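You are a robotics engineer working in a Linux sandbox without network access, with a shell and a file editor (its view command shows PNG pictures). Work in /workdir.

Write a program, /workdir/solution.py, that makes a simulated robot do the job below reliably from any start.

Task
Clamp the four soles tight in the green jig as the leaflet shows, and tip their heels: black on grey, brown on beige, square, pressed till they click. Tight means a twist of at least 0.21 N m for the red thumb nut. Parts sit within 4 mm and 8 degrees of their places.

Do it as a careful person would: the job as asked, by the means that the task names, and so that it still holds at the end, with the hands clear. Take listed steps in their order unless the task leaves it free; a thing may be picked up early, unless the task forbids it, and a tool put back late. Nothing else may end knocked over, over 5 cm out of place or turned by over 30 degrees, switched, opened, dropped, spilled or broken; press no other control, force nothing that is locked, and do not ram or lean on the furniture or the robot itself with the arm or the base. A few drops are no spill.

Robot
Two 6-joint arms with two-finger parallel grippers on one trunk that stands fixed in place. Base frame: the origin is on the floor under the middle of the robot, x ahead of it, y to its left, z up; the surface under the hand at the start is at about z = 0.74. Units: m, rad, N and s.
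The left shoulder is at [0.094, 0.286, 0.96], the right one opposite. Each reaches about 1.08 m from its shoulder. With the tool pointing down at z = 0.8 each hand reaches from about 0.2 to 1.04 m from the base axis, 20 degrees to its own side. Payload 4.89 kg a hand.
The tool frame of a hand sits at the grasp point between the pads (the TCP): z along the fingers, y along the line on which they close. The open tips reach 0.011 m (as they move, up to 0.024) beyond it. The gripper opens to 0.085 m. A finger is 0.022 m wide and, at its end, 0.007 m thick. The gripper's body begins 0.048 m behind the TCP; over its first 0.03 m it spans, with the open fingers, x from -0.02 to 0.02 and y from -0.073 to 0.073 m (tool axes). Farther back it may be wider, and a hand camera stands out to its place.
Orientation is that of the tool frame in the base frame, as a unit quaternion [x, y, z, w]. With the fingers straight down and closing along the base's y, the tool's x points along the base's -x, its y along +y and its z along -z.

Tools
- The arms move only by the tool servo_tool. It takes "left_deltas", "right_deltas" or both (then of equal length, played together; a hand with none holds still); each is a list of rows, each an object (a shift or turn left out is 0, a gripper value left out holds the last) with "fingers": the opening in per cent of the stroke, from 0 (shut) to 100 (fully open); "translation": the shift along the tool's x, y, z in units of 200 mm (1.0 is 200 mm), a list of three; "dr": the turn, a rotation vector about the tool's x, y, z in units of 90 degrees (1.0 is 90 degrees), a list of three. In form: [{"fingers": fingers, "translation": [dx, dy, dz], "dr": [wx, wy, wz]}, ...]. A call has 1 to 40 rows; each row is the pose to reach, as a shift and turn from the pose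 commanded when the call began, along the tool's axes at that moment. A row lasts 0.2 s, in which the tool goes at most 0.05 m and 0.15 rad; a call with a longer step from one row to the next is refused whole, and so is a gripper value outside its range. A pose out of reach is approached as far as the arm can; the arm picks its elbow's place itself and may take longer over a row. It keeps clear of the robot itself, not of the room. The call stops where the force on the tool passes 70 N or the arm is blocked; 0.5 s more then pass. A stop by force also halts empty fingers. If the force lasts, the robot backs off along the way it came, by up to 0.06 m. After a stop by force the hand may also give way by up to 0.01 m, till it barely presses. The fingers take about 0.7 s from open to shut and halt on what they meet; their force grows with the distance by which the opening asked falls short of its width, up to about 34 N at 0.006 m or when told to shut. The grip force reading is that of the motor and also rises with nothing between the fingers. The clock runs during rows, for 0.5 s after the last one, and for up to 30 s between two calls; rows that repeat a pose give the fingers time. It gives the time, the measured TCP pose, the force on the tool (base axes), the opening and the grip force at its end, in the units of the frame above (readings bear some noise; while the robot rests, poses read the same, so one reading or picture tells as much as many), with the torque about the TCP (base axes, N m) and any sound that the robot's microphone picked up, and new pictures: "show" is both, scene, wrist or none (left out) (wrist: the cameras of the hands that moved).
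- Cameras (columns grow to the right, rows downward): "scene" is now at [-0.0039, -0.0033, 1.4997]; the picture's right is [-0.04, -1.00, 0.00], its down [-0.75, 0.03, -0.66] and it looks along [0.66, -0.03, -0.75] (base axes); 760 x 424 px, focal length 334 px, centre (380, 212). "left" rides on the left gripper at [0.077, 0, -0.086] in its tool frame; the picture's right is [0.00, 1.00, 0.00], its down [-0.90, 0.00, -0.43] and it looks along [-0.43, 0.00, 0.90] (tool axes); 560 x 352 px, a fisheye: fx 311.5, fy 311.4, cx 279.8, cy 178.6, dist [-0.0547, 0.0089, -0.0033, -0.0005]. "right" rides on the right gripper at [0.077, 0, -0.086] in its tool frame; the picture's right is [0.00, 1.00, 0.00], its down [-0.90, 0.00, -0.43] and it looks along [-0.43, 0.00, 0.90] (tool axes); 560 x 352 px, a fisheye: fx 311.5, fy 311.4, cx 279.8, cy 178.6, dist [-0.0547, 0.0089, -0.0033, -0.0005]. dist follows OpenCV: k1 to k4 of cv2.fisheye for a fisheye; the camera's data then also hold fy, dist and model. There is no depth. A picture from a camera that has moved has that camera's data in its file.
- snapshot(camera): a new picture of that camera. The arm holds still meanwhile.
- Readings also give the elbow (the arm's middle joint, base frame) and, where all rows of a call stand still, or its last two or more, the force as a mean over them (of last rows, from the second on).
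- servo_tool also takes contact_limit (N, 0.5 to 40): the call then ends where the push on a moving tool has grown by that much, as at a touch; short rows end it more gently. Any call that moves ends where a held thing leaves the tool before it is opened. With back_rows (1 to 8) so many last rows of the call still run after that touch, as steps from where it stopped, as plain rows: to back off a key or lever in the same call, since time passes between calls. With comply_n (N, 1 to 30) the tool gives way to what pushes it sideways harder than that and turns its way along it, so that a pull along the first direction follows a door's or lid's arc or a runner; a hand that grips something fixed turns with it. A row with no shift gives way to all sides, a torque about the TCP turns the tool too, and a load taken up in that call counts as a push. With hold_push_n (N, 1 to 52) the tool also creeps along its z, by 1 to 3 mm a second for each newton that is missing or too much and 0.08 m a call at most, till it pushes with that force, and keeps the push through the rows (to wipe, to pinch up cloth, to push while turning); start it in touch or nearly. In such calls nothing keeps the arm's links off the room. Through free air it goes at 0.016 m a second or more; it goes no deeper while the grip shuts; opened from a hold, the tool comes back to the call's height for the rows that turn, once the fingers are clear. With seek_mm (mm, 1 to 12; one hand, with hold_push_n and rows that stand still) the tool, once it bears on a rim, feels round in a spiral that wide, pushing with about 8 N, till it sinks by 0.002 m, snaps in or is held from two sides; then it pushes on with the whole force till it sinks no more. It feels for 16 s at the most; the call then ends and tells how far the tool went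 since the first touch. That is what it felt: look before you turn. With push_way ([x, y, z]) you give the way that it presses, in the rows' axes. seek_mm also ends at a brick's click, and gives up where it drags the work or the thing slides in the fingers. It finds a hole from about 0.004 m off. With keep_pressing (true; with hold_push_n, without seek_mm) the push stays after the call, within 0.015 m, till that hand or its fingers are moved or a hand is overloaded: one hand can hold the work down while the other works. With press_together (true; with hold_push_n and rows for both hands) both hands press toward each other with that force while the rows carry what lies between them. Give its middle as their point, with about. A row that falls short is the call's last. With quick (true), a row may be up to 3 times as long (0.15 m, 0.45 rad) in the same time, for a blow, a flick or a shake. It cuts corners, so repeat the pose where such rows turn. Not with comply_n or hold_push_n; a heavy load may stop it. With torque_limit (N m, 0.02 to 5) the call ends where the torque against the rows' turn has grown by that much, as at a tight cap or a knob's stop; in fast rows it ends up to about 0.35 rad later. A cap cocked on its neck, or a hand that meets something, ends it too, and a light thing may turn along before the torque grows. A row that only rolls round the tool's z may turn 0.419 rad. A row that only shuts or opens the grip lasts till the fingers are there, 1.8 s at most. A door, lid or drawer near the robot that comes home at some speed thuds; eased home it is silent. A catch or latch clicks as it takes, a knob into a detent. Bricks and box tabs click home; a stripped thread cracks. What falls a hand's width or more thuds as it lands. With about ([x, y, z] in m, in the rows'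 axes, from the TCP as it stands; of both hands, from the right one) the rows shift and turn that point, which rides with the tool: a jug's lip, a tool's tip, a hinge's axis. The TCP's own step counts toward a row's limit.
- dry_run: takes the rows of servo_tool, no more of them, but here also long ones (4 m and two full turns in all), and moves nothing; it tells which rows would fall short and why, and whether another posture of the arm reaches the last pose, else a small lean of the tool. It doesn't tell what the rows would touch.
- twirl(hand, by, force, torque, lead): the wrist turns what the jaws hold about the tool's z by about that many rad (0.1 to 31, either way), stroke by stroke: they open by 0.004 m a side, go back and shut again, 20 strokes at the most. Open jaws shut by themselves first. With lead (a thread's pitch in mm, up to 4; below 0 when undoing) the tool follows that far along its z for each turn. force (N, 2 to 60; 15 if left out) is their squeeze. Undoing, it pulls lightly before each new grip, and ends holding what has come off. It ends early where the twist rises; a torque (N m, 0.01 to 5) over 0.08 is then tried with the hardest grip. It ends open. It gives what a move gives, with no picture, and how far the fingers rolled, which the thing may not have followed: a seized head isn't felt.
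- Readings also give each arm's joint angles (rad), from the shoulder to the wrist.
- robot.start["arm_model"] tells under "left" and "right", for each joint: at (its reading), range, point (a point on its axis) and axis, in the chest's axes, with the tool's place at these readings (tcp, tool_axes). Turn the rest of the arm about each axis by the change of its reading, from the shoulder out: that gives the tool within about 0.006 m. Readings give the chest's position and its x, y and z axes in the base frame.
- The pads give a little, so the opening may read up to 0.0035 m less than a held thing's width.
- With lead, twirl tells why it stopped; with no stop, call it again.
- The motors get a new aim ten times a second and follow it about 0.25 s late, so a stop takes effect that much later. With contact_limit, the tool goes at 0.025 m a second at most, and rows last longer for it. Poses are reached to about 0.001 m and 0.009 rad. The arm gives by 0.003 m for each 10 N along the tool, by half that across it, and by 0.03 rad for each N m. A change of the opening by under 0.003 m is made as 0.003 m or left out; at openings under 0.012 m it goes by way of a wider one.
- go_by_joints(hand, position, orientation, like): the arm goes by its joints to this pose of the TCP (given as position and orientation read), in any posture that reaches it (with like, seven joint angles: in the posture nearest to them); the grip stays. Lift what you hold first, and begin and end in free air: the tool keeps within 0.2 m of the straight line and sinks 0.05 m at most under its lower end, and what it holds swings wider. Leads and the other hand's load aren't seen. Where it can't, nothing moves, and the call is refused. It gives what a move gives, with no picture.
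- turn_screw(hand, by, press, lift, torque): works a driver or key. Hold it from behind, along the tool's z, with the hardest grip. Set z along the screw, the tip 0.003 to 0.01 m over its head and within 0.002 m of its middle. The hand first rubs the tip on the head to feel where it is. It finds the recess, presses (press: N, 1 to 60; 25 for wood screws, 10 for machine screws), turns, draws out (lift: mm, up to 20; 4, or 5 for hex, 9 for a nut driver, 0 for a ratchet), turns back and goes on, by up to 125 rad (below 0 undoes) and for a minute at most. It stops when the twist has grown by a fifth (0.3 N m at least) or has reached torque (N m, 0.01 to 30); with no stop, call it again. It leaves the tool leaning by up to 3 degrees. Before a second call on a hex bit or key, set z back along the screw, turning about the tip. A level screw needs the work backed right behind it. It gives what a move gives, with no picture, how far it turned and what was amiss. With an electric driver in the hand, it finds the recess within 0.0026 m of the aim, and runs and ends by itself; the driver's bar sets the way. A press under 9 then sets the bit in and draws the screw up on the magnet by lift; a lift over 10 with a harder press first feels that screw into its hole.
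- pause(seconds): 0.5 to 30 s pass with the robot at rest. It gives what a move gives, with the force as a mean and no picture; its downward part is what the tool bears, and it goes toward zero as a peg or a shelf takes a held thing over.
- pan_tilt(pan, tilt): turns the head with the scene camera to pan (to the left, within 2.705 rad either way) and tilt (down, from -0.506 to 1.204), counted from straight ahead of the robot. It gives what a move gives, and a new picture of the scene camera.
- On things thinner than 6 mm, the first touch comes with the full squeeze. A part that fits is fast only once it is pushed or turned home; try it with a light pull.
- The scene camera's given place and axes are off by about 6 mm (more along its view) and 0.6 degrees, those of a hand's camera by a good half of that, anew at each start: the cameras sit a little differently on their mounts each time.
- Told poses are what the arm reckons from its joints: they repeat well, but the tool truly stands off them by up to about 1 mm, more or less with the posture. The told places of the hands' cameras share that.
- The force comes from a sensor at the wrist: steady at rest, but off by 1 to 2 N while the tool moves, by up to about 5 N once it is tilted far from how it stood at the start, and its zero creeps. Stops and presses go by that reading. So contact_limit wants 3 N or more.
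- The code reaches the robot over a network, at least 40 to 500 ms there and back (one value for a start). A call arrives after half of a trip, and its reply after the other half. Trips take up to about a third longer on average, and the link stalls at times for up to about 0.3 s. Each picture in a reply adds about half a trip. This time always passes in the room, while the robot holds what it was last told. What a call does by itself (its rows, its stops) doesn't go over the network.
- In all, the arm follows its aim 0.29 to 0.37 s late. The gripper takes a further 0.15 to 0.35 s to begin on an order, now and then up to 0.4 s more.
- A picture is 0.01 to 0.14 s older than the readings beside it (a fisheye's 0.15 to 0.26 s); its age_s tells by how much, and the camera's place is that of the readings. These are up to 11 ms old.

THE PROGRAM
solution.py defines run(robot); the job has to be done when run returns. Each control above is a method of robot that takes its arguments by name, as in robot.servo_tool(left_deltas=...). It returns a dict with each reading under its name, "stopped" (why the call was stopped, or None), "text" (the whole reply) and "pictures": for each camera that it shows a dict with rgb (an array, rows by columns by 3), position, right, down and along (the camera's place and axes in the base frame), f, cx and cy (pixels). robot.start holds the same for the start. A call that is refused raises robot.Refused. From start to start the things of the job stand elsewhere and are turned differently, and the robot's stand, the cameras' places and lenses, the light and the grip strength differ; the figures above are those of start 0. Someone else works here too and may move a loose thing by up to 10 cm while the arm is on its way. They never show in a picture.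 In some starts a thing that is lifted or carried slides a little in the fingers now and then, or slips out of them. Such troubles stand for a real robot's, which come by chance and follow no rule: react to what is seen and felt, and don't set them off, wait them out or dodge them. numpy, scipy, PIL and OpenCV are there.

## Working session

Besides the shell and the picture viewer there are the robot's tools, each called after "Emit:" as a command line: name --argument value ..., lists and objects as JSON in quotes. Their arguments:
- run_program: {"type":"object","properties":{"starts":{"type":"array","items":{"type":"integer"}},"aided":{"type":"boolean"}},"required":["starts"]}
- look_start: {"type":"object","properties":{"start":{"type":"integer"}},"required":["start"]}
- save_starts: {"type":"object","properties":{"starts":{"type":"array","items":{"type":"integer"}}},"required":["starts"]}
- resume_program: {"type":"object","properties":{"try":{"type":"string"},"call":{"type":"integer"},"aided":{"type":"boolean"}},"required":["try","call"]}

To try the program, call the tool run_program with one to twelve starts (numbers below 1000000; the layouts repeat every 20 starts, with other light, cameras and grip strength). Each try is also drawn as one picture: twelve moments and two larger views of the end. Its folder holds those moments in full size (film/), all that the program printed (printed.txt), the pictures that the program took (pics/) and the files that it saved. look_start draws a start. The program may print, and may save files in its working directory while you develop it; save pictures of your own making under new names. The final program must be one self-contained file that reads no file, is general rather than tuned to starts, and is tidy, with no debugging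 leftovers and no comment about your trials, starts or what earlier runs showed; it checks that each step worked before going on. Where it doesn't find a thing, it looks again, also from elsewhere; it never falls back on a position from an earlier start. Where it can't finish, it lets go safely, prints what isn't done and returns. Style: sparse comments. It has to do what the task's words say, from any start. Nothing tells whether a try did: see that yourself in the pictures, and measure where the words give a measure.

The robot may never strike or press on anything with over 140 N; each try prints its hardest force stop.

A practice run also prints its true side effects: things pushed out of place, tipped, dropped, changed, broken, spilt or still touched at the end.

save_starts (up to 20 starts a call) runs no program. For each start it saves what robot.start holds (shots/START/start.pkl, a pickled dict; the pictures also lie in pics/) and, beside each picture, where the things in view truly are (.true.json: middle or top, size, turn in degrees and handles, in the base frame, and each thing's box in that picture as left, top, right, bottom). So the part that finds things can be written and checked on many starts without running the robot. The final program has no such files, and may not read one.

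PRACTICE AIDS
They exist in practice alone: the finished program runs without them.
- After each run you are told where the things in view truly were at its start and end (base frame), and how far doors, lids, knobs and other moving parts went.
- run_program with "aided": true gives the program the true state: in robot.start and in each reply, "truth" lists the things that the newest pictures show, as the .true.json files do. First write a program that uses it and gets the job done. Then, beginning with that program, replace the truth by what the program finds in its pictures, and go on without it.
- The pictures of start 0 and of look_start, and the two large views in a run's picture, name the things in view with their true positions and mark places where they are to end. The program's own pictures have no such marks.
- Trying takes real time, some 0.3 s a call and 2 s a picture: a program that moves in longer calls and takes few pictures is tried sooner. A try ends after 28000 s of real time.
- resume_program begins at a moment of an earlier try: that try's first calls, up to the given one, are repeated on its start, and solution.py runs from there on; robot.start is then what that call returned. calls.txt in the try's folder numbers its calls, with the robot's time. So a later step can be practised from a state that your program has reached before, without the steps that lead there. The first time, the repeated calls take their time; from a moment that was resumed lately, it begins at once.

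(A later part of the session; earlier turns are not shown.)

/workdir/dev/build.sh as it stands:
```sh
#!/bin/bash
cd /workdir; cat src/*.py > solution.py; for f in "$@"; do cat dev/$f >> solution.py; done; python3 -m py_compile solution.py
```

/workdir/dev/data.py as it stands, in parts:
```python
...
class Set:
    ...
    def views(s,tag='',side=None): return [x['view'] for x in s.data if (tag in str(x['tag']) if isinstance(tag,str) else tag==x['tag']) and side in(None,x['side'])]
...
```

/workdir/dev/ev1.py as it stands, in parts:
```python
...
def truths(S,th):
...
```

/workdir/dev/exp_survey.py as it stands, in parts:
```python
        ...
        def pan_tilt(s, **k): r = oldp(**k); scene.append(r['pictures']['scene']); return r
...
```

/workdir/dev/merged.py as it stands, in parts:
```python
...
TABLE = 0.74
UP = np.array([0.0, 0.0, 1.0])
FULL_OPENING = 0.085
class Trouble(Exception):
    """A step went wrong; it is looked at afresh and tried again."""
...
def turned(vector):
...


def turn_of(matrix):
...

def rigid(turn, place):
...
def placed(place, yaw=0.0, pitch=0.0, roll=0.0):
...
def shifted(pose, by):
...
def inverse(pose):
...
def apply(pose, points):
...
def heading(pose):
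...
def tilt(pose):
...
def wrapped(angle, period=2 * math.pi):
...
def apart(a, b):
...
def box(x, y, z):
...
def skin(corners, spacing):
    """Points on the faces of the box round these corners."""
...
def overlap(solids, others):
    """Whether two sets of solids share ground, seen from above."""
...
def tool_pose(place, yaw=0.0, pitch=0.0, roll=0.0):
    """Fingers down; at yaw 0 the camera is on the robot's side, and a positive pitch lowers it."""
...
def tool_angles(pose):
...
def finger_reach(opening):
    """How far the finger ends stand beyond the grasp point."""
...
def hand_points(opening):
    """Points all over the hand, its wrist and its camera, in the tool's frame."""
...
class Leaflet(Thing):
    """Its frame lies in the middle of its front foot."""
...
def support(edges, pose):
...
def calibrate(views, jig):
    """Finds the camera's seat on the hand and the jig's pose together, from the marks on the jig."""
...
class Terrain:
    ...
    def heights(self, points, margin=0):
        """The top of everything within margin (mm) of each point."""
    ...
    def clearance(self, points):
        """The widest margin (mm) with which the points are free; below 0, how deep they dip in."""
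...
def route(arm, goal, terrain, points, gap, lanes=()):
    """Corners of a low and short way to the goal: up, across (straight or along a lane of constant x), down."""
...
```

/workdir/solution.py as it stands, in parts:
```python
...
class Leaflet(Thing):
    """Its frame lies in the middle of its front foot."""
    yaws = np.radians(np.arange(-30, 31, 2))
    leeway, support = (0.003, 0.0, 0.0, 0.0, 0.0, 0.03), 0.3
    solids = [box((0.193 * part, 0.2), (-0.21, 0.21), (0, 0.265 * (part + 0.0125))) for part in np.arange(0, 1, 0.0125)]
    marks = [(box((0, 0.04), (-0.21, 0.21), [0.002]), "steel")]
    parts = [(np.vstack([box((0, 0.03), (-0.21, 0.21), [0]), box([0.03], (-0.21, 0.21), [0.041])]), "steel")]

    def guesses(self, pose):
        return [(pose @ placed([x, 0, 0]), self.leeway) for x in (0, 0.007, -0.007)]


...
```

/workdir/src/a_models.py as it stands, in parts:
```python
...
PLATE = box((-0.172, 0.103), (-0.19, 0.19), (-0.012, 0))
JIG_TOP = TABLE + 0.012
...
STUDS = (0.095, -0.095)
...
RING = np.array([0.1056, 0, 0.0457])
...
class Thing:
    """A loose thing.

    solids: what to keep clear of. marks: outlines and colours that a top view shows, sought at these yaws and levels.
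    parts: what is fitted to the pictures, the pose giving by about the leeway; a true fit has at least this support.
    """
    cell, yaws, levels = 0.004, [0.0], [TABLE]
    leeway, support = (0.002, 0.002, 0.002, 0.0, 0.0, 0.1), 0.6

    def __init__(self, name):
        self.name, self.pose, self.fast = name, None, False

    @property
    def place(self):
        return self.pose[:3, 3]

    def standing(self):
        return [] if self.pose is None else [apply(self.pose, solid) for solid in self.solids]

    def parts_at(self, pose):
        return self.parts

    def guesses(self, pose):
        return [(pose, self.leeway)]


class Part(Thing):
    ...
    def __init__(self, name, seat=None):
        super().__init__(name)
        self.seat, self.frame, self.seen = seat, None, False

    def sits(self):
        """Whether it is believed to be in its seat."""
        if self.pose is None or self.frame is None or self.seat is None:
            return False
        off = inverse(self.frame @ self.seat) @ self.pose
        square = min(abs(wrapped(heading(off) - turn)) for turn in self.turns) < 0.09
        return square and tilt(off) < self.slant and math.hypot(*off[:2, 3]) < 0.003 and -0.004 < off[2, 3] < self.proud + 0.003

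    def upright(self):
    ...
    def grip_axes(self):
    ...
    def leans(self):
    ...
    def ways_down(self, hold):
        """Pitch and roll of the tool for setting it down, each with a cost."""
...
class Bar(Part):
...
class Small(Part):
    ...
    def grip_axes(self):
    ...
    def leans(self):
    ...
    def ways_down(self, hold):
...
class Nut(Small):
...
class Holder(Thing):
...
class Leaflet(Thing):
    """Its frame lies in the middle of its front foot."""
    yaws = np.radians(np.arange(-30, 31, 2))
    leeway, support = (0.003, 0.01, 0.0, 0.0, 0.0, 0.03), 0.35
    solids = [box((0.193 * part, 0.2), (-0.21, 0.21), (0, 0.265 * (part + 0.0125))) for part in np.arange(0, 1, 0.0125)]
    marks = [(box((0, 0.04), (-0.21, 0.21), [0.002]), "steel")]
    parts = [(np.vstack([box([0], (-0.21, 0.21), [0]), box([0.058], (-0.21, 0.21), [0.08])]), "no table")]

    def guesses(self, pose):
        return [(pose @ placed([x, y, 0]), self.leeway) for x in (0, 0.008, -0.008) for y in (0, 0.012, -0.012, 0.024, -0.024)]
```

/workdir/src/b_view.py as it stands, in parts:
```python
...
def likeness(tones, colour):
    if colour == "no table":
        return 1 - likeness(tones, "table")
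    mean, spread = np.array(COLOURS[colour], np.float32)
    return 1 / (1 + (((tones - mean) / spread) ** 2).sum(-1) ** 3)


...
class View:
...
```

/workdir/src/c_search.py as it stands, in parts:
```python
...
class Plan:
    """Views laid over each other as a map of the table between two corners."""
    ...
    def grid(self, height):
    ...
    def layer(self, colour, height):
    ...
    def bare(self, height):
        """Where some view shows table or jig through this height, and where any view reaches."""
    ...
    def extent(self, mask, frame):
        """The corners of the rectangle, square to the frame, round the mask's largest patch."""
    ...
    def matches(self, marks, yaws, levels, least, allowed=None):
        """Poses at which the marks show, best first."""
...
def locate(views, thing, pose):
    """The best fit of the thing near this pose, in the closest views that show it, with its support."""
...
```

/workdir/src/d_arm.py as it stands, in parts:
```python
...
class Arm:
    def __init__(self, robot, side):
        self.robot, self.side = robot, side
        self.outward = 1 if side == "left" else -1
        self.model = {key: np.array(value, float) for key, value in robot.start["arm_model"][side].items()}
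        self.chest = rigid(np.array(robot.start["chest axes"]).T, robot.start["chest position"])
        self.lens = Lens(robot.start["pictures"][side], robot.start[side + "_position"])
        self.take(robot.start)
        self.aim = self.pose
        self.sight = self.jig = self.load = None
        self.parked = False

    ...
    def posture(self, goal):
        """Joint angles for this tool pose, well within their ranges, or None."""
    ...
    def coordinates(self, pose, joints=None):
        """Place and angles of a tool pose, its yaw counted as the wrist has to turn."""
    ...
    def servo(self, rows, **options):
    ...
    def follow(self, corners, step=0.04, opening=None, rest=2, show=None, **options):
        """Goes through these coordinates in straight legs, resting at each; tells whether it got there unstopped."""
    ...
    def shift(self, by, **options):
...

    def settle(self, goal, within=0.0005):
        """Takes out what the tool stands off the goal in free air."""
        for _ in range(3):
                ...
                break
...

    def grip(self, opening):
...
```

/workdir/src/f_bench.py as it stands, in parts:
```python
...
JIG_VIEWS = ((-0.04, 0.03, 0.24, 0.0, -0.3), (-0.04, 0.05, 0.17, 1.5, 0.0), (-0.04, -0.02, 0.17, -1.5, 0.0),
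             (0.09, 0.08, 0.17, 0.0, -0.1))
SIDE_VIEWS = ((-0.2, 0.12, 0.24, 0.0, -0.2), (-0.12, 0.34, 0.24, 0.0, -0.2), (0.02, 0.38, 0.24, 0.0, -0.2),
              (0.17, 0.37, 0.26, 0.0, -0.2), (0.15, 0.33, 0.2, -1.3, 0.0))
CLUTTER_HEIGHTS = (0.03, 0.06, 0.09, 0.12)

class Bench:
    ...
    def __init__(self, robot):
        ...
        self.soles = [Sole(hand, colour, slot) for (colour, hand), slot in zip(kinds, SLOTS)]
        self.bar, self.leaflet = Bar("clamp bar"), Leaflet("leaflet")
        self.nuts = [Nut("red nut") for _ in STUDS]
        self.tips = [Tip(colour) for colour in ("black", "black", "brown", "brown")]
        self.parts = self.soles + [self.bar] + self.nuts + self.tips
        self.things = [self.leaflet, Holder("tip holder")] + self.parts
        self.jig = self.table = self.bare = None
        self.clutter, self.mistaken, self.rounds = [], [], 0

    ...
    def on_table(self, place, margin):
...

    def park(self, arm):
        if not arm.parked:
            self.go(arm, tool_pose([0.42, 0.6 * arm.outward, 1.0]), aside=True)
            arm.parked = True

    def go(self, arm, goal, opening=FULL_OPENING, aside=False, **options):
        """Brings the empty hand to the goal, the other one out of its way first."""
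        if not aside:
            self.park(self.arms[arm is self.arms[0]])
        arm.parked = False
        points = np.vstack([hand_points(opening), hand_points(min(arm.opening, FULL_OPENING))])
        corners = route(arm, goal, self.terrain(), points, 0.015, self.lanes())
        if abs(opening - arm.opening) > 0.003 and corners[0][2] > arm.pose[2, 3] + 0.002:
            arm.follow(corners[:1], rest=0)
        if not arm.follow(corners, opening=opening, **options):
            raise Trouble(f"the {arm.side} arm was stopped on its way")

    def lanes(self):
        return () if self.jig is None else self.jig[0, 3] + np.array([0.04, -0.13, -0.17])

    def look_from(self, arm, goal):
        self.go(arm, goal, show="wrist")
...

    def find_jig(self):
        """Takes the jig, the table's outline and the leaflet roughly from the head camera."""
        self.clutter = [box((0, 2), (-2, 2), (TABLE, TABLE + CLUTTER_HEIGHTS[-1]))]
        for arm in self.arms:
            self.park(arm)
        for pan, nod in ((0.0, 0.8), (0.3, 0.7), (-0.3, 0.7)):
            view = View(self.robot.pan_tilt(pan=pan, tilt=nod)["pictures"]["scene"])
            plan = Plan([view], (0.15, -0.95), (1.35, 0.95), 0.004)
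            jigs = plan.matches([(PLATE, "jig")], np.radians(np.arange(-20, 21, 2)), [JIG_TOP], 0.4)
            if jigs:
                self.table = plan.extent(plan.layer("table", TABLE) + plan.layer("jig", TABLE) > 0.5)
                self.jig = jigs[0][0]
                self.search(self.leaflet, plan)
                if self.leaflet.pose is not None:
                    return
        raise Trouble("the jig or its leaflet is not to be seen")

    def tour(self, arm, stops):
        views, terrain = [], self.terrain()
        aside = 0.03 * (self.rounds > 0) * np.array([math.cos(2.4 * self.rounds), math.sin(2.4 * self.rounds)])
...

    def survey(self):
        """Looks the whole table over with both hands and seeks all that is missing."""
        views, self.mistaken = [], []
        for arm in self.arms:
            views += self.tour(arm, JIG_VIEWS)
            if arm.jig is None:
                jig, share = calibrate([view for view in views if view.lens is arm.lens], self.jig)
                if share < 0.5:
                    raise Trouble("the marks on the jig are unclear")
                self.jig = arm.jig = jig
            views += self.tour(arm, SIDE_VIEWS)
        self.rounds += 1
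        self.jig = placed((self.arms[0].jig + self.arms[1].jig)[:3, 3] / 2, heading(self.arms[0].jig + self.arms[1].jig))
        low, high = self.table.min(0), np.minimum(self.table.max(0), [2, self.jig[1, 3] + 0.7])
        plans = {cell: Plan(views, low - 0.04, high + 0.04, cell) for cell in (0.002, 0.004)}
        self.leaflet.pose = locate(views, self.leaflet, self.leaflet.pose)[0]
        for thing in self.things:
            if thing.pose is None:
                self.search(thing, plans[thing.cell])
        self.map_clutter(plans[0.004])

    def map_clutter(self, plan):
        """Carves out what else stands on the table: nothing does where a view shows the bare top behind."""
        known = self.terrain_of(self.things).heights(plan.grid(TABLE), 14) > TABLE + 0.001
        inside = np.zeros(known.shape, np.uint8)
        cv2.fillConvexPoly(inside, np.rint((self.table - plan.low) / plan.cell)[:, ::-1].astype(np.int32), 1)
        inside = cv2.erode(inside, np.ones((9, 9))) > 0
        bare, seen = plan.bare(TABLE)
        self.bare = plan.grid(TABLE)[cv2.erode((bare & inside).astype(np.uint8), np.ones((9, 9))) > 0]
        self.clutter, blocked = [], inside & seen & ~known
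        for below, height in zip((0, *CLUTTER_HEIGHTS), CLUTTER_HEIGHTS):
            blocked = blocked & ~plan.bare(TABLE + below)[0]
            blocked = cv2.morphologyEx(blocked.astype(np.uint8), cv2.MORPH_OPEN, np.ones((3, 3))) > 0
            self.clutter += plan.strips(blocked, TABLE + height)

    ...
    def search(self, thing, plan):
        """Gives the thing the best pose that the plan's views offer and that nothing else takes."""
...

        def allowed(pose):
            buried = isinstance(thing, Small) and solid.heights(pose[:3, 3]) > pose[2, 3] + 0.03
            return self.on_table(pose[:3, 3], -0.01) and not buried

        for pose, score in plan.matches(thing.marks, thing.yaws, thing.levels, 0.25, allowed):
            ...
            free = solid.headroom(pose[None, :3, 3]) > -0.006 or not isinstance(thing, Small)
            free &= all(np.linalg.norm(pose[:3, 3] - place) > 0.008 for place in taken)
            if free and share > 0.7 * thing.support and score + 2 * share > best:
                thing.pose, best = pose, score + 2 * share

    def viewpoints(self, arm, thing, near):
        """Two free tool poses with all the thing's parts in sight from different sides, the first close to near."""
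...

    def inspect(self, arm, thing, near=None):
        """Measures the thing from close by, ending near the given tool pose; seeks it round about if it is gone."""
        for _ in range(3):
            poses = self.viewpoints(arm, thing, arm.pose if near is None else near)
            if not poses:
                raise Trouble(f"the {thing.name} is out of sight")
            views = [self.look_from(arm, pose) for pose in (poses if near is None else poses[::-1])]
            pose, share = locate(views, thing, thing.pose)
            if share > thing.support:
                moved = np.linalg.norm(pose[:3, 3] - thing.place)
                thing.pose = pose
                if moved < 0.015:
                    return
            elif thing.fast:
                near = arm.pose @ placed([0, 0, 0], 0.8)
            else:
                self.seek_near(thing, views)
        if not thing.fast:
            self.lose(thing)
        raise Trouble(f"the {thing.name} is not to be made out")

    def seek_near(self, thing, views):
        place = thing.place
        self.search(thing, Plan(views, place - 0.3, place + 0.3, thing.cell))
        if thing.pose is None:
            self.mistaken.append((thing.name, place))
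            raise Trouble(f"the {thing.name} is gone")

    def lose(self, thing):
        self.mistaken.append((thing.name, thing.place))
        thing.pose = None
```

```bash
cd /workdir && cat > dev/tleaf.py <<'EOF'
from ev1 import *
for n in range(0,20):
    S=Set(n); th=Leaflet('leaflet'); T=truths(S,th)[0]
    vs=S.views('survey'); line=''
    plan=Plan(vs,T[:3,3]-[.1,.35,0],T[:3,3]+[.15,.35,0],.004)
    for col,dep in (('steel',.04),('no table',.04),('no table',.025),('no table',.014)):
        m=plan.matches([(box((0, dep), (-0.21, 0.21), [0.002]), col)],th.yaws,th.levels,.2)
        E=inverse(T)@m[0][0]
        line+=' | %5.1f %5.1f %.2f'%(*E[:2,3]*1000,m[0][1])
    print(n,line)
EOF
python3 dev/tleaf.py
```

```text
0  |  -0.0  -2.0 0.48 | -100.2 -12.3 0.81 | -41.7 134.7 0.73 | 131.4 -36.3 0.67
1  |   4.0   6.0 0.46 | 108.0  50.0 0.66 | -100.0  -6.0 0.83 | -100.0  -6.0 0.79
2  |   0.0  -2.0 0.57 | 107.6  23.9 0.67 | -99.8 -11.7 0.88 | -99.8 -11.7 0.78
3  | -60.0  -0.1 0.46 | 108.1  -2.2 0.65 | -99.6 -13.5 0.85 | 133.7 -45.4 0.67
4  |   4.0  -2.0 0.42 | 108.0  -2.0 0.66 | -100.0   2.0 0.84 | -100.0   2.0 0.80
5  |   4.0  -2.0 0.57 | 108.0 -30.0 0.66 | -100.0  -2.0 0.85 | -100.0  -2.0 0.79
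6  |   0.0  -2.0 0.53 | -100.0 -14.0 0.69 | -100.0 -10.0 0.84 | -36.0 -14.0 0.69
7  |   4.0  -2.0 0.55 | 108.0  18.0 0.66 | -100.0  -6.0 0.86 | -100.0   2.0 0.80
8  |   4.2  -9.9 0.53 | 108.0  -0.1 0.65 | -99.0 -59.7 0.84 | 133.3 -75.7 0.66
9  |   4.0  -2.0 0.54 | 108.0  -2.0 0.68 | -100.0 -10.0 0.85 | -100.0 -10.0 0.80
10  |   4.0  -6.0 0.54 | 108.0  22.0 0.66 | -100.0  -2.0 0.84 | -100.0  -2.0 0.79
11  |   4.0  -6.0 0.51 | 108.0   2.0 0.65 | -100.0 -10.0 0.84 | -100.0 -10.0 0.80
12  |   4.0  -2.1 0.47 | -99.9   3.7 0.76 | -99.9   3.7 0.76 | 132.0  -0.3 0.65
13  |   4.0  -2.0 0.52 |   0.0  -2.0 0.65 | -100.0   2.0 0.87 | -100.0   2.0 0.79
14  |   0.0  -2.0 0.53 | 108.0  -2.0 0.67 | -100.0  -2.0 0.85 | -100.0  -2.0 0.81
15  |   0.0  -2.0 0.55 | 108.0 -42.0 0.66 | -100.0 -10.0 0.81 | -100.0  -6.0 0.81
16  | -56.0  14.0 0.46 |   0.0  -2.0 0.66 | -100.0  -2.0 0.84 | -100.0   2.0 0.79
17  |   0.0  -2.0 0.54 | 108.0  -2.0 0.66 | -100.0  -2.0 0.85 | -100.0  -2.0 0.80
18  |   4.0  -2.0 0.55 | 108.0  -2.0 0.66 | -100.0   2.0 0.87 | -100.0   2.0 0.80
19  |   4.0  -2.0 0.51 | 108.0 -18.0 0.66 | -100.0 -14.0 0.89 | -100.0 -14.0 0.70
```

```bash
cd /workdir && python3 - <<'EOF'
def sub(f,a,b,cnt=1):
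    s=open(f).read(); assert a in s,(f,a); open(f,'w').write(s.replace(a,b,cnt))
sub('src/b_view.py','''    if colour == "no table":
        return 1 - likeness(tones, "table")
''','')
sub('src/a_models.py','''box([0.058], (-0.21, 0.21), [0.08])]), "no table")]''','''box([0.03], (-0.21, 0.21), [0.041])]), "steel")]''')
sub('src/a_models.py','leeway, support = (0.003, 0.01, 0.0, 0.0, 0.0, 0.03), 0.35\n','leeway, support, spacing = (0.003, 0.0, 0.0, 0.0, 0.0, 0.03), 0.3, 0.3\n')
sub('src/a_models.py','''pose @ placed([x, y, 0]), self.leeway) for x in (0, 0.008, -0.008) for y in (0, 0.012, -0.012, 0.024, -0.024)]''','''pose @ placed([x, 0, 0]), self.leeway) for x in (0, 0.007, -0.007)]''')
sub('src/a_models.py','cell, yaws, levels = 0.004, [0.0], [TABLE]','cell, spacing, yaws, levels = 0.004, 0.008, [0.0], [TABLE]')

f='src/f_bench.py'
sub(f,'''        self.bar, self.leaflet = Bar("clamp bar"), Leaflet("leaflet")
        self.nuts = [Nut("red nut") for _ in STUDS]
''','''        self.bar, self.nuts = Bar(), [Nut(stud) for stud in STUDS]
''')
sub(f,'''        self.things = [self.leaflet, Holder("tip holder")] + self.parts
        self.jig = self.table = self.bare = None
''','''        self.leaflets = [Leaflet("leaflet") for _ in range(2)]
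        self.things = self.leaflets + [Holder("tip holder")] + self.parts
        self.jig = self.table = None
''')
s=open(f).read()
a=s.index('    def park(self'); b=s.index('    def lanes(self')
s=s[:a]+'''    def park(self, arm):
        if not arm.parked:
            self.travel(arm, tool_pose([0.42, 0.6 * arm.outward, 1.0]), FULL_OPENING)
            arm.parked = True

    def go(self, arm, goal, opening=FULL_OPENING, **options):
        """Brings the empty hand to the goal, the other one out of its way first."""
        self.park(self.arms[arm is self.arms[0]])
        arm.parked = False
        self.travel(arm, goal, opening, **options)

    def travel(self, arm, goal, opening, **options):
        points = np.vstack([hand_points(opening), hand_points(min(round(arm.opening, 3), FULL_OPENING))])
        corners = route(arm, goal, self.terrain(), points, 0.015, self.lanes())
        change = abs(opening - arm.opening) > 0.003
        if change and corners[0][2] > arm.pose[2, 3] + 0.002:
            arm.follow(corners[:1], rest=0)
        if not arm.follow(corners, opening=opening if change else None, **options):
            raise Trouble(f"the {arm.side} arm was stopped on its way")

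'''+s[b:]
a=s.index('    def find_jig(self'); b=s.index('    def tour(self')
s=s[:a]+'''    def find_jig(self):
        """Takes the jig, the table's outline and the leaflets roughly from the head camera."""
        self.clutter = [box((0, 2), (-2, 2), (TABLE, TABLE + CLUTTER_HEIGHTS[-1]))]
        for arm in self.arms:
            self.park(arm)
        for pan, nod in ((0.0, 0.8), (0.3, 0.7), (-0.3, 0.7)):
            view = View(self.robot.pan_tilt(pan=pan, tilt=nod)["pictures"]["scene"])
            plan = Plan([view], (0.15, -0.95), (1.35, 1.15), 0.004)
            for jig, _ in plan.matches([(PLATE, "jig")], np.radians(np.arange(-20, 21, 2)), [JIG_TOP], 0.4)[:1]:
                self.jig = jig
                self.table = plan.extent(plan.layer("table", TABLE) + plan.layer("jig", TABLE) > 0.5, jig)
                for leaflet in self.leaflets:
                    self.search(leaflet, plan)
                self.leaflets.sort(key=lambda thing: math.inf if thing.pose is None else apart(thing.place, jig[:, 3]))
                if self.leaflets[0].pose is not None:
                    return
        raise Trouble("the jig or its leaflet is not to be seen")

'''+s[b:]
a=s.index('    def survey(self'); b=s.index('    def map_clutter(self')
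s=s[:a]+'''    def survey(self):
        """Looks the whole table over with both hands and seeks all that isn't where it was."""
        if self.table is None or self.leaflets[0].pose is None:
            self.find_jig()
        views = []
        for arm in self.arms:
            seen = self.tour(arm, JIG_VIEWS)
            if arm.jig is None:
                jig, share = calibrate(seen, self.jig)
                if share < 0.5:
                    self.rounds += 1
                    raise Trouble("the marks on the jig are unclear")
                self.jig = arm.jig = jig
            views += seen + self.tour(arm, SIDE_VIEWS)
        both = self.arms[0].jig + self.arms[1].jig
        self.jig = placed(both[:3, 3] / 2, heading(both))
        low, high = self.table.min(0), np.minimum(self.table.max(0), [2, self.jig[1, 3] + 0.7])
        plans = {cell: Plan(views, low - 0.04, high + 0.04, cell) for cell in (0.002, 0.004)}
        rough = self.leaflets[0].pose
        self.search(self.leaflets[0], plans[0.004])
        if self.leaflets[0].pose is None or apart(self.leaflets[0].place, rough[:, 3]) > 0.05:
            self.leaflets[0].pose = rough
        loose = [thing for thing in self.things if not thing.fast and thing not in self.leaflets]
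        for thing in loose:
            if thing.pose is not None and locate(views, thing, thing.pose)[1] < 0.7 * thing.support:
                thing.pose = None
        for thing in loose:
            if thing.pose is None:
                self.search(thing, plans[thing.cell])
        self.map_clutter(plans[0.004])
        self.mistaken, self.rounds = [], self.rounds + 1

'''+s[b:]
s=s.replace('''        bare, seen = plan.bare(TABLE)
        self.bare = plan.grid(TABLE)[cv2.erode((bare & inside).astype(np.uint8), np.ones((9, 9))) > 0]
        self.clutter, blocked = [], inside & seen & ~known
''','''        self.clutter, blocked = [], inside & plan.bare(TABLE)[1] & ~known
''')
s=s.replace('''            return self.on_table(pose[:3, 3], -0.01) and not buried
''','''            ahead = isinstance(thing, Leaflet) and pose[0, 3] < self.jig[0, 3] + 0.14
            return self.on_table(pose[:3, 3], -0.01) and not buried and not ahead
''')
s=s.replace('> 0.008 for place in taken','> thing.spacing for place in taken')
s=s.replace('''                thing.pose, best = pose, score + 2 * share
''','''                thing.pose, thing.frame, thing.seen, best = pose, self.jig, False, score + 2 * share
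''')
a=s.index('    def inspect(self')
s=s[:a]+'''    def inspect(self, arm, thing, near=None):
        """Measures the thing from close by, ending near the given tool pose; seeks it round about if it is gone."""
        thing.seen = False
        for attempt in range(3):
            toward = (arm.pose if near is None else near) @ placed([0, 0, 0], 0.8 * attempt)
            poses = self.viewpoints(arm, thing, toward)
            if not poses:
                return
            views = [self.look_from(arm, pose) for pose in (poses if near is None else poses[::-1])]
            pose, share = self.measure(views, thing)
            if share > thing.support:
                thing.seen = np.linalg.norm(pose[:3, 3] - thing.place) < 0.015
                thing.pose, thing.frame = pose, arm.jig
                if thing.seen:
                    return
            elif not thing.fast:
                self.seek(arm, thing)
        if not thing.fast:
            self.mistaken.append((thing.name, thing.place))
            thing.pose = None
        raise Trouble(f"the {thing.name} is not to be made out")

    def measure(self, views, thing):
        return locate(views, thing, thing.pose)

    def seek(self, arm, thing):
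        """Looks for the thing round the place where it was."""
        place = thing.place
        x, y = (place - self.jig[:3, 3])[:2] * [1, arm.outward]
        views = self.tour(arm, [(x + ahead, y, *rest) for ahead, *rest in SEEKING_VIEWS])
        self.search(thing, Plan(views, place - 0.3, place + 0.3, thing.cell))
        if thing.pose is None:
            raise Trouble(f"the {thing.name} is gone")
'''
s=s.replace('''CLUTTER_HEIGHTS = ''','''SEEKING_VIEWS = ((-0.04, 0.17, 0.0, -0.15), (0.0, 0.17, 1.3, -0.15), (0.0, 0.17, -1.3, -0.15))
CLUTTER_HEIGHTS = ''')
open(f,'w').write(s)
sub('src/a_models.py','''        self.name, self.pose, self.fast = name, None, False
''','''        self.name, self.pose, self.frame = name, None, None
        self.seen = self.fast = False
''')
sub('src/a_models.py','''        self.seat, self.frame, self.seen = seat, None, False
''','''        self.seat = seat
''')
sub('src/a_models.py',"self.pose is None or self.frame is None or self.seat is None","self.pose is None or self.seat is None")
sub('src/a_models.py','''    parts: what is fitted to the pictures, the pose giving by about the leeway; a true fit has at least this support.
''','''    parts: what is fitted to the pictures, the pose giving by about the leeway; a true fit has at least this support.
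    frame: the jig's pose as the arm that last saw the thing reckons it. seen: measured closely and left alone since.
''')
EOF
cat > src/g_hands.py <<'EOF'


# ---------------------------------------------------------------- choosing a grasp

Move = collections.namedtuple("Move", "arm axis grasp opening release parting seating")
CRAMPED = {9: 0.0, 6: 0.03, 4: 0.1, 3: 0.2, 2: 0.4, 1: 0.7, 0: 1.2}
DETOUR = 4.0


def pinch(part, axis, pitch, roll, depth):
    """The tool's pose with the pads round the part's point and their lowest corner that far below it."""
    sine, cosine = abs(math.sin(pitch)), math.cos(pitch)
    aside = (0.011 - depth / (sine + cosine)) * min(1, abs(pitch) / 0.45)
    beyond = (depth - (0.011 - aside) * sine) / cosine
    roll += np.clip(math.asin(axis[2]), -0.35, 0.35)
    pose = tool_pose(apply(part.pose, part.point), math.atan2(-axis[0], axis[1]), 0, roll) @ placed([0, 0, 0], 0, -pitch)
    return pose @ placed([-math.copysign(aside, pitch), 0, beyond - finger_reach(part.width)])


def hold_of(tool, part, axis):
    """The part's pose in the tool's frame once the pads have squared and centred it."""
    hold, across = inverse(tool) @ part.pose, axis @ tool[:3, :3]
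    turn = turned(np.cross(across, [0, 1, 0]) / np.sinc(math.acos(min(across[1], 1)) / math.pi))
    return rigid(turn @ hold[:3, :3], apply(hold, part.point) * [1, 0, 1]) @ placed(part.creep - part.point)


def awkwardness(arm, tool):
    yaw, pitch, roll = np.abs(tool_angles(tool))
    return 0.1 * yaw + 1.5 * (pitch + roll) - 0.3 * arm.outward * tool[1, 3]


class Planner:
    """Finds the roomiest way for one of the arms to take a part to its seat, or else to a free spot."""

    def __init__(self, bench, part):
        self.bench, self.part, self.terrain, self.known = bench, part, bench.terrain(part), {}
        self.spots = self.free_spots()

    def free_spots(self):
        """Places on the bare table before the jig, within the reach of both arms, with yaws for the tool."""
        bench, small = self.bench, isinstance(self.part, Small)
        ground = np.vstack([skin(solid, 0.01) for solid in self.part.room]) * (1 if small else 1.15)
        spots = []
        for x, y in itertools.product((-0.25, -0.3, -0.35, -0.4), np.arange(-0.25, 0.26, 0.05)):
            spot = np.array([bench.jig[0, 3] + x, y, TABLE])
            points = apply(placed(spot, math.pi / 2), ground)
            if (self.terrain.heights(points, 9).max() < TABLE + 0.001 and apart(spot, self.part.place) > 0.03 * self.part.upright()
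                    and all(bench.on_table(spot + corner, 0.02) for corner in (points.min(0) - spot, points.max(0) - spot))):
                spots.append((abs(y) + abs(x + 0.3) + 0.3 * apart(spot, self.part.place), spot))
        shared = (spot for _, spot in sorted(spots, key=lambda pair: pair[0])
                  if all(arm.posture(tool_pose(spot + 0.05 * UP)) is not None for arm in bench.arms))
        yaws = np.radians([0, 60, -60, 120, -120] if small else [90, -90])
        return list(itertools.product(itertools.islice(shared, 2), yaws))

    def fit_hand(self, arm, tool):
        """The cost of having the hand there, and the opening that suits the place."""
        key = arm.side, (tool[:3] + 0.1234).round(3).tobytes()
        if key not in self.known:
            self.known[key] = math.inf, None
            if all(arm.posture(shifted(tool, rise * UP)) is not None for rise in (0.08, 0)):
                for rank, opening in enumerate(self.part.openings):
                    points = np.vstack([hand_points(opening), hand_points(self.part.width)])
                    room = self.terrain.clearance(apply(tool, points))
                    cost = 0.25 * rank + CRAMPED.get(room, 1.5 - 2 * room)
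                    if room > -4 and cost < self.known[key][0]:
                        self.known[key] = cost, opening
        return self.known[key]

    def releases(self, arm, hold, seating):
        part = self.part
        for turn in part.turns if seating else ():
            yield 0.0, arm.jig @ part.seat @ placed(part.proud * UP, turn) @ inverse(hold), True
        for (spot, yaw), (pitch, roll, cost) in itertools.product(self.spots, part.ways_down(hold)):
            tool = tool_pose([0, 0, 0], yaw, pitch, roll)
            points = apply(tool @ hold, np.vstack(part.solids))
            yield DETOUR + cost, shifted(tool, spot - np.r_[(tool @ hold)[:2, 3], points[:, 2].min()]), False

    def best(self, seating, favourite=None):
        part, grasps = self.part, []
        for axis, pitch, roll, (rank, depth) in itertools.product(part.grip_axes(), part.leans(), part.rolls, enumerate(part.depths)):
            tool = pinch(part, axis, pitch, roll, depth)
            grasps += [(0.3 * rank + awkwardness(arm, tool) - 0.5 * (arm is favourite), arm, axis, tool) for arm in self.bench.arms]
        best, least = None, math.inf
        for cost, arm, axis, tool in sorted(grasps, key=lambda grasp: grasp[0]):
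            if cost + DETOUR * (not seating) - 0.15 > least:
                break
            cramped, opening = self.fit_hand(arm, tool)
            if opening is None:
                continue
            releases = [(cost + cramped + more + awkwardness(arm, release) + 0.1 * np.linalg.norm(turn_of(inverse(tool) @ release)),
                         release, seats) for more, release, seats in self.releases(arm, hold_of(tool, part, axis), seating)
                        if -release[2, 2] > 0.35]
            for total, release, seats in sorted(releases, key=lambda option: option[0]):
                if total >= least:
                    break
                cramped, parting = self.fit_hand(arm, release)
                if total + cramped < least:
                    best, least = Move(arm, axis, tool, opening, release, parting, seats), total + cramped
        if best is None:
            raise Trouble(f"the {part.name} can't be got at")
        return best
EOF
cat > src/h_job.py <<'EOF'


# ---------------------------------------------------------------- the job

TIGHT = 0.3
PITCH = 1.25
PRESSES = (20, 30, 40, 50)


class Job(Bench):
    def __init__(self, robot):
        super().__init__(robot)
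        self.tries = collections.Counter()

    def steps(self):
        """What is left to do, in the leaflet's order: its name, how it is done and whether all else waits for it."""
        for part in self.parts:
            if part.pose is None:
                yield f"find the {part.name}", (self.survey,), False
        for part in self.soles + [self.bar] + self.nuts:
            if not part.fast and not (part.seen and part.sits()):
                for other in self.in_the_way(part):
                    yield f"move the {other.name} aside", (self.put_aside, other), False
                yield f"put the {part.name} in its place", (self.put, part), True
        for twists in (1, 2):
            for nut in self.nuts:
                if nut.twists < twists:
                    yield "tighten a red nut", (self.tighten, nut), True
        for tip, sole in zip(self.tips, self.soles):
            if not tip.fast:
                if not (tip.seen and tip.sits()):
                    yield f"set a {tip.name} on the {sole.name}", (self.put, tip), False
                else:
                    yield f"press the {tip.name} into the {sole.name}", (self.press, tip), False

    def work(self):
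        while True:
            for name, (act, *parts), vital in self.steps():
                if self.tries[(act, *parts)] < (4 if act in (self.survey, self.put_aside) else 12):
                    break
                if vital:
                    return
            else:
                return
            self.tries[(act, *parts)] += 1
            try:
                if any(part.pose is None for part in parts):
                    raise Trouble("it is nowhere to be seen")
                act(*parts)
            except Trouble as trouble:
                print(f"Trying to {name}: {trouble}.")
                self.let_go()

    def in_the_way(self, part):
        """Loose parts that lie on this one or in its seat, and small ones that stand where long ones are to pass."""
        long = [other for other in self.soles + [self.bar] if other.pose is not None and not other.sits()]
        room = [apply(pose, solid) for other in long for pose in (other.pose, self.jig @ other.seat) for solid in other.room] if long else []
        for other in self.parts:
            if other is part or other.pose is None or other.fast or part.pose is None or part.sits():
                continue
            if isinstance(other, Small):
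                blocks = overlap(other.standing(), room)
            else:
                above = apply(other.pose, other.point)[2] > apply(part.pose, part.point)[2] + 0.008
                seated = [apply(self.jig @ part.seat, solid) for solid in part.solids]
                blocks = (above and overlap(other.standing(), part.standing())
                          or not other.sits() and overlap(other.standing(), seated))
            if blocks:
                yield other

    def nearest_arm(self, place):
        able = [arm for arm in self.arms if arm.posture(tool_pose(place + 0.1 * UP)) is not None]
        return min(able or self.arms, key=lambda arm: 0.1 * arm.parked - arm.outward * place[1])

    def put(self, part):
        if part.sits():
            self.inspect(self.nearest_arm(part.place), part)
        else:
            self.bring(part, True)

    def put_aside(self, part):
        self.bring(part, False)

    def find_hole(self, arm, tip):
        """Takes the tip's seat from the ring in its heel."""
        sole = self.soles[self.tips.index(tip)]
        if arm is not None:
            self.inspect(arm, sole)
        tip.seat = inverse(sole.frame) @ sole.pose @ placed(RING + 0.0025 * UP)

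    def bring(self, part, seating):
        """Takes the part to its seat, or aside where that isn't asked or no hand can do it in one go."""
        if seating and isinstance(part, Tip):
            self.find_hole(None, part)
        move, looked = Planner(self, part).best(seating), []
        while move.arm not in looked:
            if move.seating and isinstance(part, Tip):
                self.find_hole(move.arm, part)
            self.inspect(move.arm, part, move.grasp)
            looked.append(move.arm)
            if seating and (part.sits() or any(self.tries[self.put_aside, other] == 0 for other in self.in_the_way(part))):
                return
            move = Planner(self, part).best(seating, move.arm)
        if not part.seen:
            raise Trouble(f"the {part.name} is out of sight")
        arm, planned = move.arm, hold_of(move.grasp, part, move.axis)
        self.take(arm, part, move)
        self.set_down(arm, move.release @ planned @ inverse(arm.hold), move.parting, move.seating)
        if move.seating:
            self.inspect(arm, part)

    def take(self, arm, part, move):
        there = arm.coordinates(move.grasp)
        level = self.terrain().level([there, there], hand_points(move.opening), 0.008)
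        hover = shifted(move.grasp, max(0.024, level - there[2]) * UP)
        self.go(arm, hover, move.opening)
        arm.settle(hover)
        short = arm.lower(move.grasp[2, 3], 5, 0.003)
        if short > 0.003:
            part.seen = False
            raise Trouble(f"the fingers met something above the {part.name}")
        if arm.stopped:
            arm.shift(0.0015 * UP)
        arm.settle(rigid(move.grasp[:3, :3], [*move.grasp[:2, 3], arm.pose[2, 3]]), 0.001)
        arm.grip(0)
        part.seen = False
        if not part.widths[0] < arm.opening < part.widths[1]:
            arm.grip(move.opening)
            raise Trouble(f"the {part.name} wasn't caught")
        arm.load, arm.hold, arm.origin = part, hold_of(arm.pose, part, move.axis), (arm.pose, move.opening)

    def check_load(self, arm):
        part = arm.load
        part.pose, part.frame = arm.pose @ arm.hold, arm.jig
        if arm.opening < part.widths[0] or "left the tool" in arm.stopped:
            arm.grip(0)
        if arm.opening < part.widths[0]:
            arm.load = None
            for other in self.parts:
                other.seen &= other.fast or other.pose is None or apart(other.place, part.place) > 0.3
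            self.seek(arm, part)
            raise Trouble(f"the {part.name} slipped out")

    def carry(self, arm, goal):
        """Brings the load to just above the goal, along a low way."""
        part, terrain = arm.load, self.terrain(arm.load)
        load = apply(arm.hold, np.vstack([skin(solid, 0.006) for solid in part.solids]))
        points, there = np.vstack([hand_points(part.width), load]), arm.coordinates(goal)
        hover = shifted(goal, max(0.012, terrain.level([there, there], points, 0.008) - there[2]) * UP)
        for _ in range(4):
            corners = route(arm, hover, terrain, points, 0.014, self.lanes())
            arrived = arm.follow(corners[:1], step=0.015, rest=0) and arm.follow(corners[1:], step=0.03)
            self.check_load(arm)
            if arrived:
                arm.settle(hover)
                self.check_load(arm)
                return
        raise Trouble(f"the {part.name} was held up on its way")

    def set_down(self, arm, goal, opening, seating):
        part = arm.load
        self.carry(arm, goal)
        short = arm.lower(goal[2, 3] - 0.005, part.touch, part.pace) - 0.005
        for reach in (3, 5) if seating else ():
            self.check_load(arm)
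            if short < 0.0035:
                break
            arm.push(10, 5, seek_mm=reach)
            short = arm.lower(goal[2, 3] - 0.005, part.touch, part.pace) - 0.005
        self.check_load(arm)
        if seating and short > 0.0035 and isinstance(part, Small):
            raise Trouble(f"the {part.name} doesn't go in")
        arm.load = None
        arm.grip(opening)
        arm.shift(0.03 * UP, step=0.015, rest=0)

    def let_go(self):
        """Leaves no load in a hand: it goes back to where it came from."""
        for arm in self.arms:
            for _ in range(2):
                try:
                    if arm.load is not None:
                        self.set_down(arm, *arm.origin, False)
                except Trouble as trouble:
                    print(f"Putting a part back: {trouble}.")
            if arm.load is not None:
                arm.lower(TABLE + 0.025, 4, 0.004)
                arm.grip(arm.origin[1])
                arm.load = None

    def tighten(self, nut):
        stud = (self.jig @ nut.seat)[:3, 3]
        arm = self.nearest_arm(stud)
        for part in self.soles + [self.bar, nut]:
            part.fast = True
        height = (inverse(nut.frame @ nut.seat) @ nut.pose)[2, 3]
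        grasp = tool_pose(apply(arm.jig @ nut.seat, (height + finger_reach(nut.width) - 0.006) * UP))
        self.go(arm, shifted(grasp, 0.024 * UP), nut.openings[0])
        arm.settle(shifted(grasp, 0.024 * UP))
        if arm.lower(grasp[2, 3], 5, 0.003) > 0.003:
            raise Trouble("the fingers met something above the nut")
        arm.settle(grasp)
        for _ in range(6):
            arm.twirl(12, TIGHT)
            tight = "torque asked for" in arm.stopped
            grasp = tool_pose([*grasp[:2, 3], max(arm.pose[2, 3], grasp[2, 3] - height - 0.002)], tool_angles(arm.pose)[0])
            if tight:
                break
            arm.settle(grasp)
        arm.grip(nut.openings[0])
        arm.shift(0.03 * UP, step=0.015, rest=0)
        self.inspect(arm, nut)
        if not tight or (inverse(nut.frame @ nut.seat) @ nut.pose)[2, 3] > 0.003:
            raise Trouble("the nut isn't down yet")
        nut.twists += 1

    def press(self, tip):
        arm = self.nearest_arm(tip.place)
        top = apply(arm.jig @ inverse(tip.frame) @ tip.pose, 0.0025 * UP)
        touch = tool_pose(top + finger_reach(0) * UP)
        self.go(arm, shifted(touch, 0.012 * UP), 0.0)
        arm.grip(0)
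        arm.settle(shifted(touch, 0.012 * UP))
        tip.seen = False
        arm.lower(touch[2, 3] - 0.008, 3, 0.002)
        for force in PRESSES:
            arm.push(force, 10)
            clicked = "heard" in arm.reply["text"]
            if clicked:
                break
        arm.shift(0.07 * UP)
        self.inspect(arm, tip)
        sunk = (inverse(tip.frame @ tip.seat) @ tip.pose)[2, 3] < 0.002
        if not (tip.sits() and (clicked or sunk)):
            raise Trouble(f"the {tip.name} didn't click")
        tip.fast = True

    def finish(self):
        self.let_go()
        for arm in sorted(self.arms, key=lambda arm: arm.parked):
            try:
                self.park(arm)
            except Trouble as trouble:
                print(f"Drawing back: {trouble}.")
        undone = dict.fromkeys(name for name, _, _ in self.steps())
        print("Not done: " + "; ".join(undone) + "." if undone else "The soles are clamped and the heels are tipped.")


def run(robot):
    job = Job(robot)
    try:
        job.work()
    finally:
        job.finish()
EOF
python3 - <<'EOF'
def sub(f,a,b,cnt=1):
    s=open(f).read(); assert a in s,(f,a); open(f,'w').write(s.replace(a,b,cnt))
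f='/workdir/src/d_arm.py'
sub(f,'self.sight = self.jig = self.load = None','self.sight = self.jig = self.load = self.hold = self.origin = None')
sub(f,'''    def settle(self''','''    def lower(self, height, touch, step):
        """Feels its way down to this height; tells by how much a touch kept it above."""
        drop = self.pose[2, 3] - height
        if drop > 0:
            self.shift(-drop * UP, step=max(step, drop / 36), contact_limit=touch)
        return self.pose[2, 3] - height

    def push(self, force, rows, **options):
        """Presses straight down with this force."""
        self.servo([{}] * rows, hold_push_n=force, push_way=(-UP @ self.pose[:3, :3]).tolist(), **options)
        self.aim = self.pose

    def twirl(self, by, torque):
        try:
            self.take(self.robot.twirl(hand=self.side, by=by, force=15, torque=torque, lead=math.copysign(PITCH, by)))
        except self.robot.Refused as refusal:
            raise Trouble(f"a turn was refused: {refusal}")
        self.aim = self.pose

    def settle(self''')
EOF
cat > dev/exp_debug.py <<'EOF'


# ---- debug wrapper (development only)
import time as _time, pickle as _pickle
np.set_printoptions(precision=4, suppress=True, linewidth=200)
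_S = dict(n=0, t=0, truth={}, shots=[], cpu=_time.process_time())
def _log(*a): print('[%d %.0fs]' % (_S['n'], _S['t']), *a)
class _Robot:
    def __init__(s, r): s.r = r; s.start = r.start; s.Refused = r.Refused
    def __getattr__(s, name):
        def call(**k):
            _S['n'] += 1
            r = getattr(s.r, name)(**k); _S['t'] = r.get('t', _S['t'])
            extra = [l for l in r['text'].split('\n') if not l.startswith(('left_', 'right_', 'chest', 'head', 't:')) and 'pics/' not in l and 'picture' not in l]
            opts = {a: b for a, b in k.items() if 'deltas' not in a and a not in ('show', 'push_way')}
            side = k.get('hand') or ('left' if 'left_deltas' in k else 'right')
            if extra or opts and name != 'pan_tilt':
                _log('   ', name, opts, side, np.array(r[side + '_position']), 'F', r[side + '_contact_force'], 'w', r[side + '_gripper_width'], '|'.join(extra)[:230])
            return r
        return call
def _truth(thing, truth, pose):
    key = {'clamp bar': 'clamp bar', 'red nut': 'red thumb', 'tip holder': 'tip holder', 'leaflet': 'leaflet', 'black tip': 'black peg', 'brown tip': 'brown peg'}.get(thing.name, thing.name[:-5])
    ts = [t for t in truth or [] if key in t['name']]
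    if not ts: return ''
    t = min(ts, key=lambda t: np.linalg.norm(t['centre'] - pose[:3, 3]))
    P = placed(t['centre'], np.radians(t['yaw']))
    if isinstance(thing, Sole): P = P @ placed([0, .0012 if 'left' in thing.name else -.0012, -.023], np.pi)
    if isinstance(thing, Nut): P = P @ placed([0, 0, .0033])
    if isinstance(thing, Tip): P = P @ placed([0, 0, .006])
    per = {Sole: 360, Bar: 180, Tip: 90}.get(type(thing), .001)
    return 'TRUE err %s yaw %.1f tilt %s' % (np.round((pose - P)[:3, 3] * 1000, 1), wrapped(np.degrees(heading(pose)) - np.degrees(heading(P)), per), t['tilt'])
def _off(thing, pose, frame):
    if thing.seat is None or frame is None: return ''
    o = inverse(frame @ thing.seat) @ pose
    return 'seat %s %.1f' % (np.round(o[:3, 3] * 1000, 1), wrapped(np.degrees(heading(o)), 360 / len(thing.turns))) if np.linalg.norm(o[:3, 3]) < .03 else ''
def _wrap(cls, name, before=None, after=None):
    old = getattr(cls, name)
    def new(self, *a, **k):
        if before: before(self, *a, **k)
        r = old(self, *a, **k)
        if after: after(self, r, *a, **k)
        return r
    setattr(cls, name, new)
def _pic(self, v):
    v.truth = self.reply.get('truth'); v.side = self.side
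    v.shot = dict(side=self.side, pic=self.reply['pictures'][self.side], tool=self.pose, w=self.opening, truth=v.truth, mount=self.lens.mount, call=_S['n'])
_wrap(Arm, 'picture', after=_pic)
def _measured(self, r, views, thing):
    arm = [a for a in self.arms if a.side == views[0].side][0]
    _log('  saw', thing.name, 'q%.2f' % r[1], r[0][:3, 3], 'yaw %.0f tilt %.1f' % (np.degrees(heading(r[0])), np.degrees(tilt(r[0]))), 'moved %.1f' % (1000 * np.linalg.norm(r[0][:3, 3] - thing.place)), _off(thing, r[0], arm.jig), _truth(thing, views[-1].truth, r[0]))
    if r[1] < thing.support + .05 or tilt(r[0]) > .1:
        _S['shots'].append(dict(name=thing.name, prior=thing.pose, pose=r[0], q=r[1], views=[v.shot for v in views]))
_wrap(Bench, 'measure', after=_measured)
_wrap(Bench, 'survey', after=lambda self, r: _log('SURVEY jig', self.jig[:2, 3], [(t.name, None if t.pose is None else np.round(t.place, 3).tolist()) for t in self.things]))
_wrap(Bench, 'seek', before=lambda self, arm, t: _log('SEEK', t.name, t.place), after=lambda self, r, arm, t: _log('  found', t.place))
for _n in ('put', 'put_aside', 'tighten', 'press'):
    _wrap(Job, _n, before=lambda self, p, n=_n: _log(n.upper(), p.name, p.place, 'cpu %.0f' % (_time.process_time() - _S['cpu'])))
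_wrap(Job, 'take', before=lambda self, arm, p, m: _log('  take', arm.side, m.grasp[:3, 3], np.round(tool_angles(m.grasp), 2), m.opening, '->', m.release[:3, 3], np.round(tool_angles(m.release), 2), m.parting, m.seating),
      after=lambda self, r, arm, p, m: _log('  held w', arm.opening, 'off', np.round((arm.pose - m.grasp)[:3, 3] * 1000, 1)))
_wrap(Job, 'carry', after=lambda self, r, arm, g: _log('  hover off', np.round((arm.pose - g)[:3, 3] * 1000, 1), 'w', arm.opening))
_run = run
def run(robot):
    try: _run(_Robot(robot))
    finally:
        _log('END cpu %.0f' % (_time.process_time() - _S['cpu']))
        _pickle.dump(dict(start={k: v for k, v in robot.start.items()}, shots=_S['shots']), open('odd.pkl', 'wb'))
EOF
dev/build.sh exp_debug.py && cat > dev/tplan.py <<'EOF'
from ev1 import *
# offline: fake a surveyed job from the dataset and plan the moves
for n in map(int,sys.argv[1:]):
    S=Set(n)
    class Rb: start=S.start
    J=Job(Rb)
    for a in J.arms: a.jig=S.jigs[a.side]; a.lens=S.lens[a.side]; a.sight=S.views('survey',a.side)[0]
    J.jig=S.jig; o=S.jig[:2,3]
    J.table=np.float32([[-.457,-.47],[-.457,1],[.36,1],[.36,-.47]]+o)
    J.leaflets[0].pose=truths(S,Leaflet('leaflet'))[0]
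    J.travel=lambda *a,**k:None
    J.tour=lambda arm,stops:(S.views('survey',arm.side) if stops is JIG_VIEWS else [])
    t=time.time(); J.survey(); print('==',n,'survey %.1fs'%(time.time()-t),[t.name for t in J.things if t.pose is None])
    for k in range(40):
        st=[s for s in J.steps() if s[1][0] in (J.put,J.put_aside) and J.tries[s[1]]<3]
        if not st: break
        name,(act,p),v=st[0]; J.tries[act,p]+=1
        seating=act==J.put
        if seating and isinstance(p,Tip): J.find_hole(None,p)
        t=time.time()
        try: m=Planner(J,p).best(seating)
        except Trouble as e: print('   FAIL',name,e); continue
        vp=J.viewpoints(m.arm,p,m.grasp)
        P=Planner(J,p); c=(P.fit_hand(m.arm,m.grasp)[0],P.fit_hand(m.arm,m.release)[0])
        odd=max(c)>.45 or len(vp)<2 or abs(tool_angles(m.grasp)[1])>.02 or not m.seating or time.time()-t>4
        if odd: print('  ',name[:34].ljust(34),m.arm.side[0],m.grasp[:3,3],tool_angles(m.grasp),'->',m.release[:3,3],tool_angles(m.release),m.seating,'cramp %.2f %.2f'%c,len(vp),'%.1fs'%(time.time()-t))
        p.pose=m.release@hold_of(m.grasp,p,m.axis); p.frame=m.arm.jig; p.seen=True
EOF
python3 dev/tplan.py 0 4
```

```text
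== 0 survey 30.9s ['leaflet']
   move the brown tip aside           r [ 0.57 -0.05  0.79] [0.18 0.   0.  ] -> [ 0.36 -0.    0.77] [0. 0. 0.] False cramp 0.00 0.00 2 0.5s
   put the red nut in its place       l [0.63 0.45 0.77] [0.52 0.15 0.  ] -> [0.66 0.09 0.82] [0.2  0.15 0.  ] True cramp 0.10 0.00 2 2.4s
   set a black tip on the right grey  r [ 0.81 -0.23  0.78] [-0.42  0.15  0.  ] -> [0.72 0.05 0.83] [0.   0.15 0.  ] True cramp 0.00 0.00 2 3.3s
== 4 survey 28.0s ['leaflet', 'brown tip']
   move the black tip aside           l [0.87 0.04 0.78] [0.53 0.   0.  ] -> [ 0.46 -0.    0.78] [0. 0. 0.] False cramp 0.00 0.00 2 1.6s
   move the brown tip aside           r [ 0.89 -0.03  0.78] [-0.47  0.15  0.  ] -> [ 0.46 -0.1   0.78] [0.   0.15 0.  ] False cramp 0.10 0.00 2 1.9s
   set a black tip on the right grey  r [ 0.93 -0.38  0.78] [-0.49  0.15 -0.  ] -> [0.82 0.1  0.83] [0.   0.15 0.  ] True cramp 0.00 0.00 2 1.0sTraceback (most recent call last):
  File "/workdir/dev/tplan.py", line 21, in <module>
    try: m=Planner(J,p).best(seating)
           ~~~~~~~^^^^^
  File "/workdir/dev/merged.py", line 1113, in __init__
    self.spots = self.free_spots()
                 ~~~~~~~~~~~~~~~^^
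  File "/workdir/dev/merged.py", line 1123, in free_spots
    if (self.terrain.heights(points, 9).max() < TABLE + 0.001 and apart(spot, self.part.place) > 0.03 * self.part.upright()
                                                                              ^^^^^^^^^^^^^^^
  File "/workdir/dev/merged.py", line 167, in place
    return self.pose[:3, 3]
           ~~~~~~~~~^^^^^^^
TypeError: 'NoneType' object is not subscriptable
```

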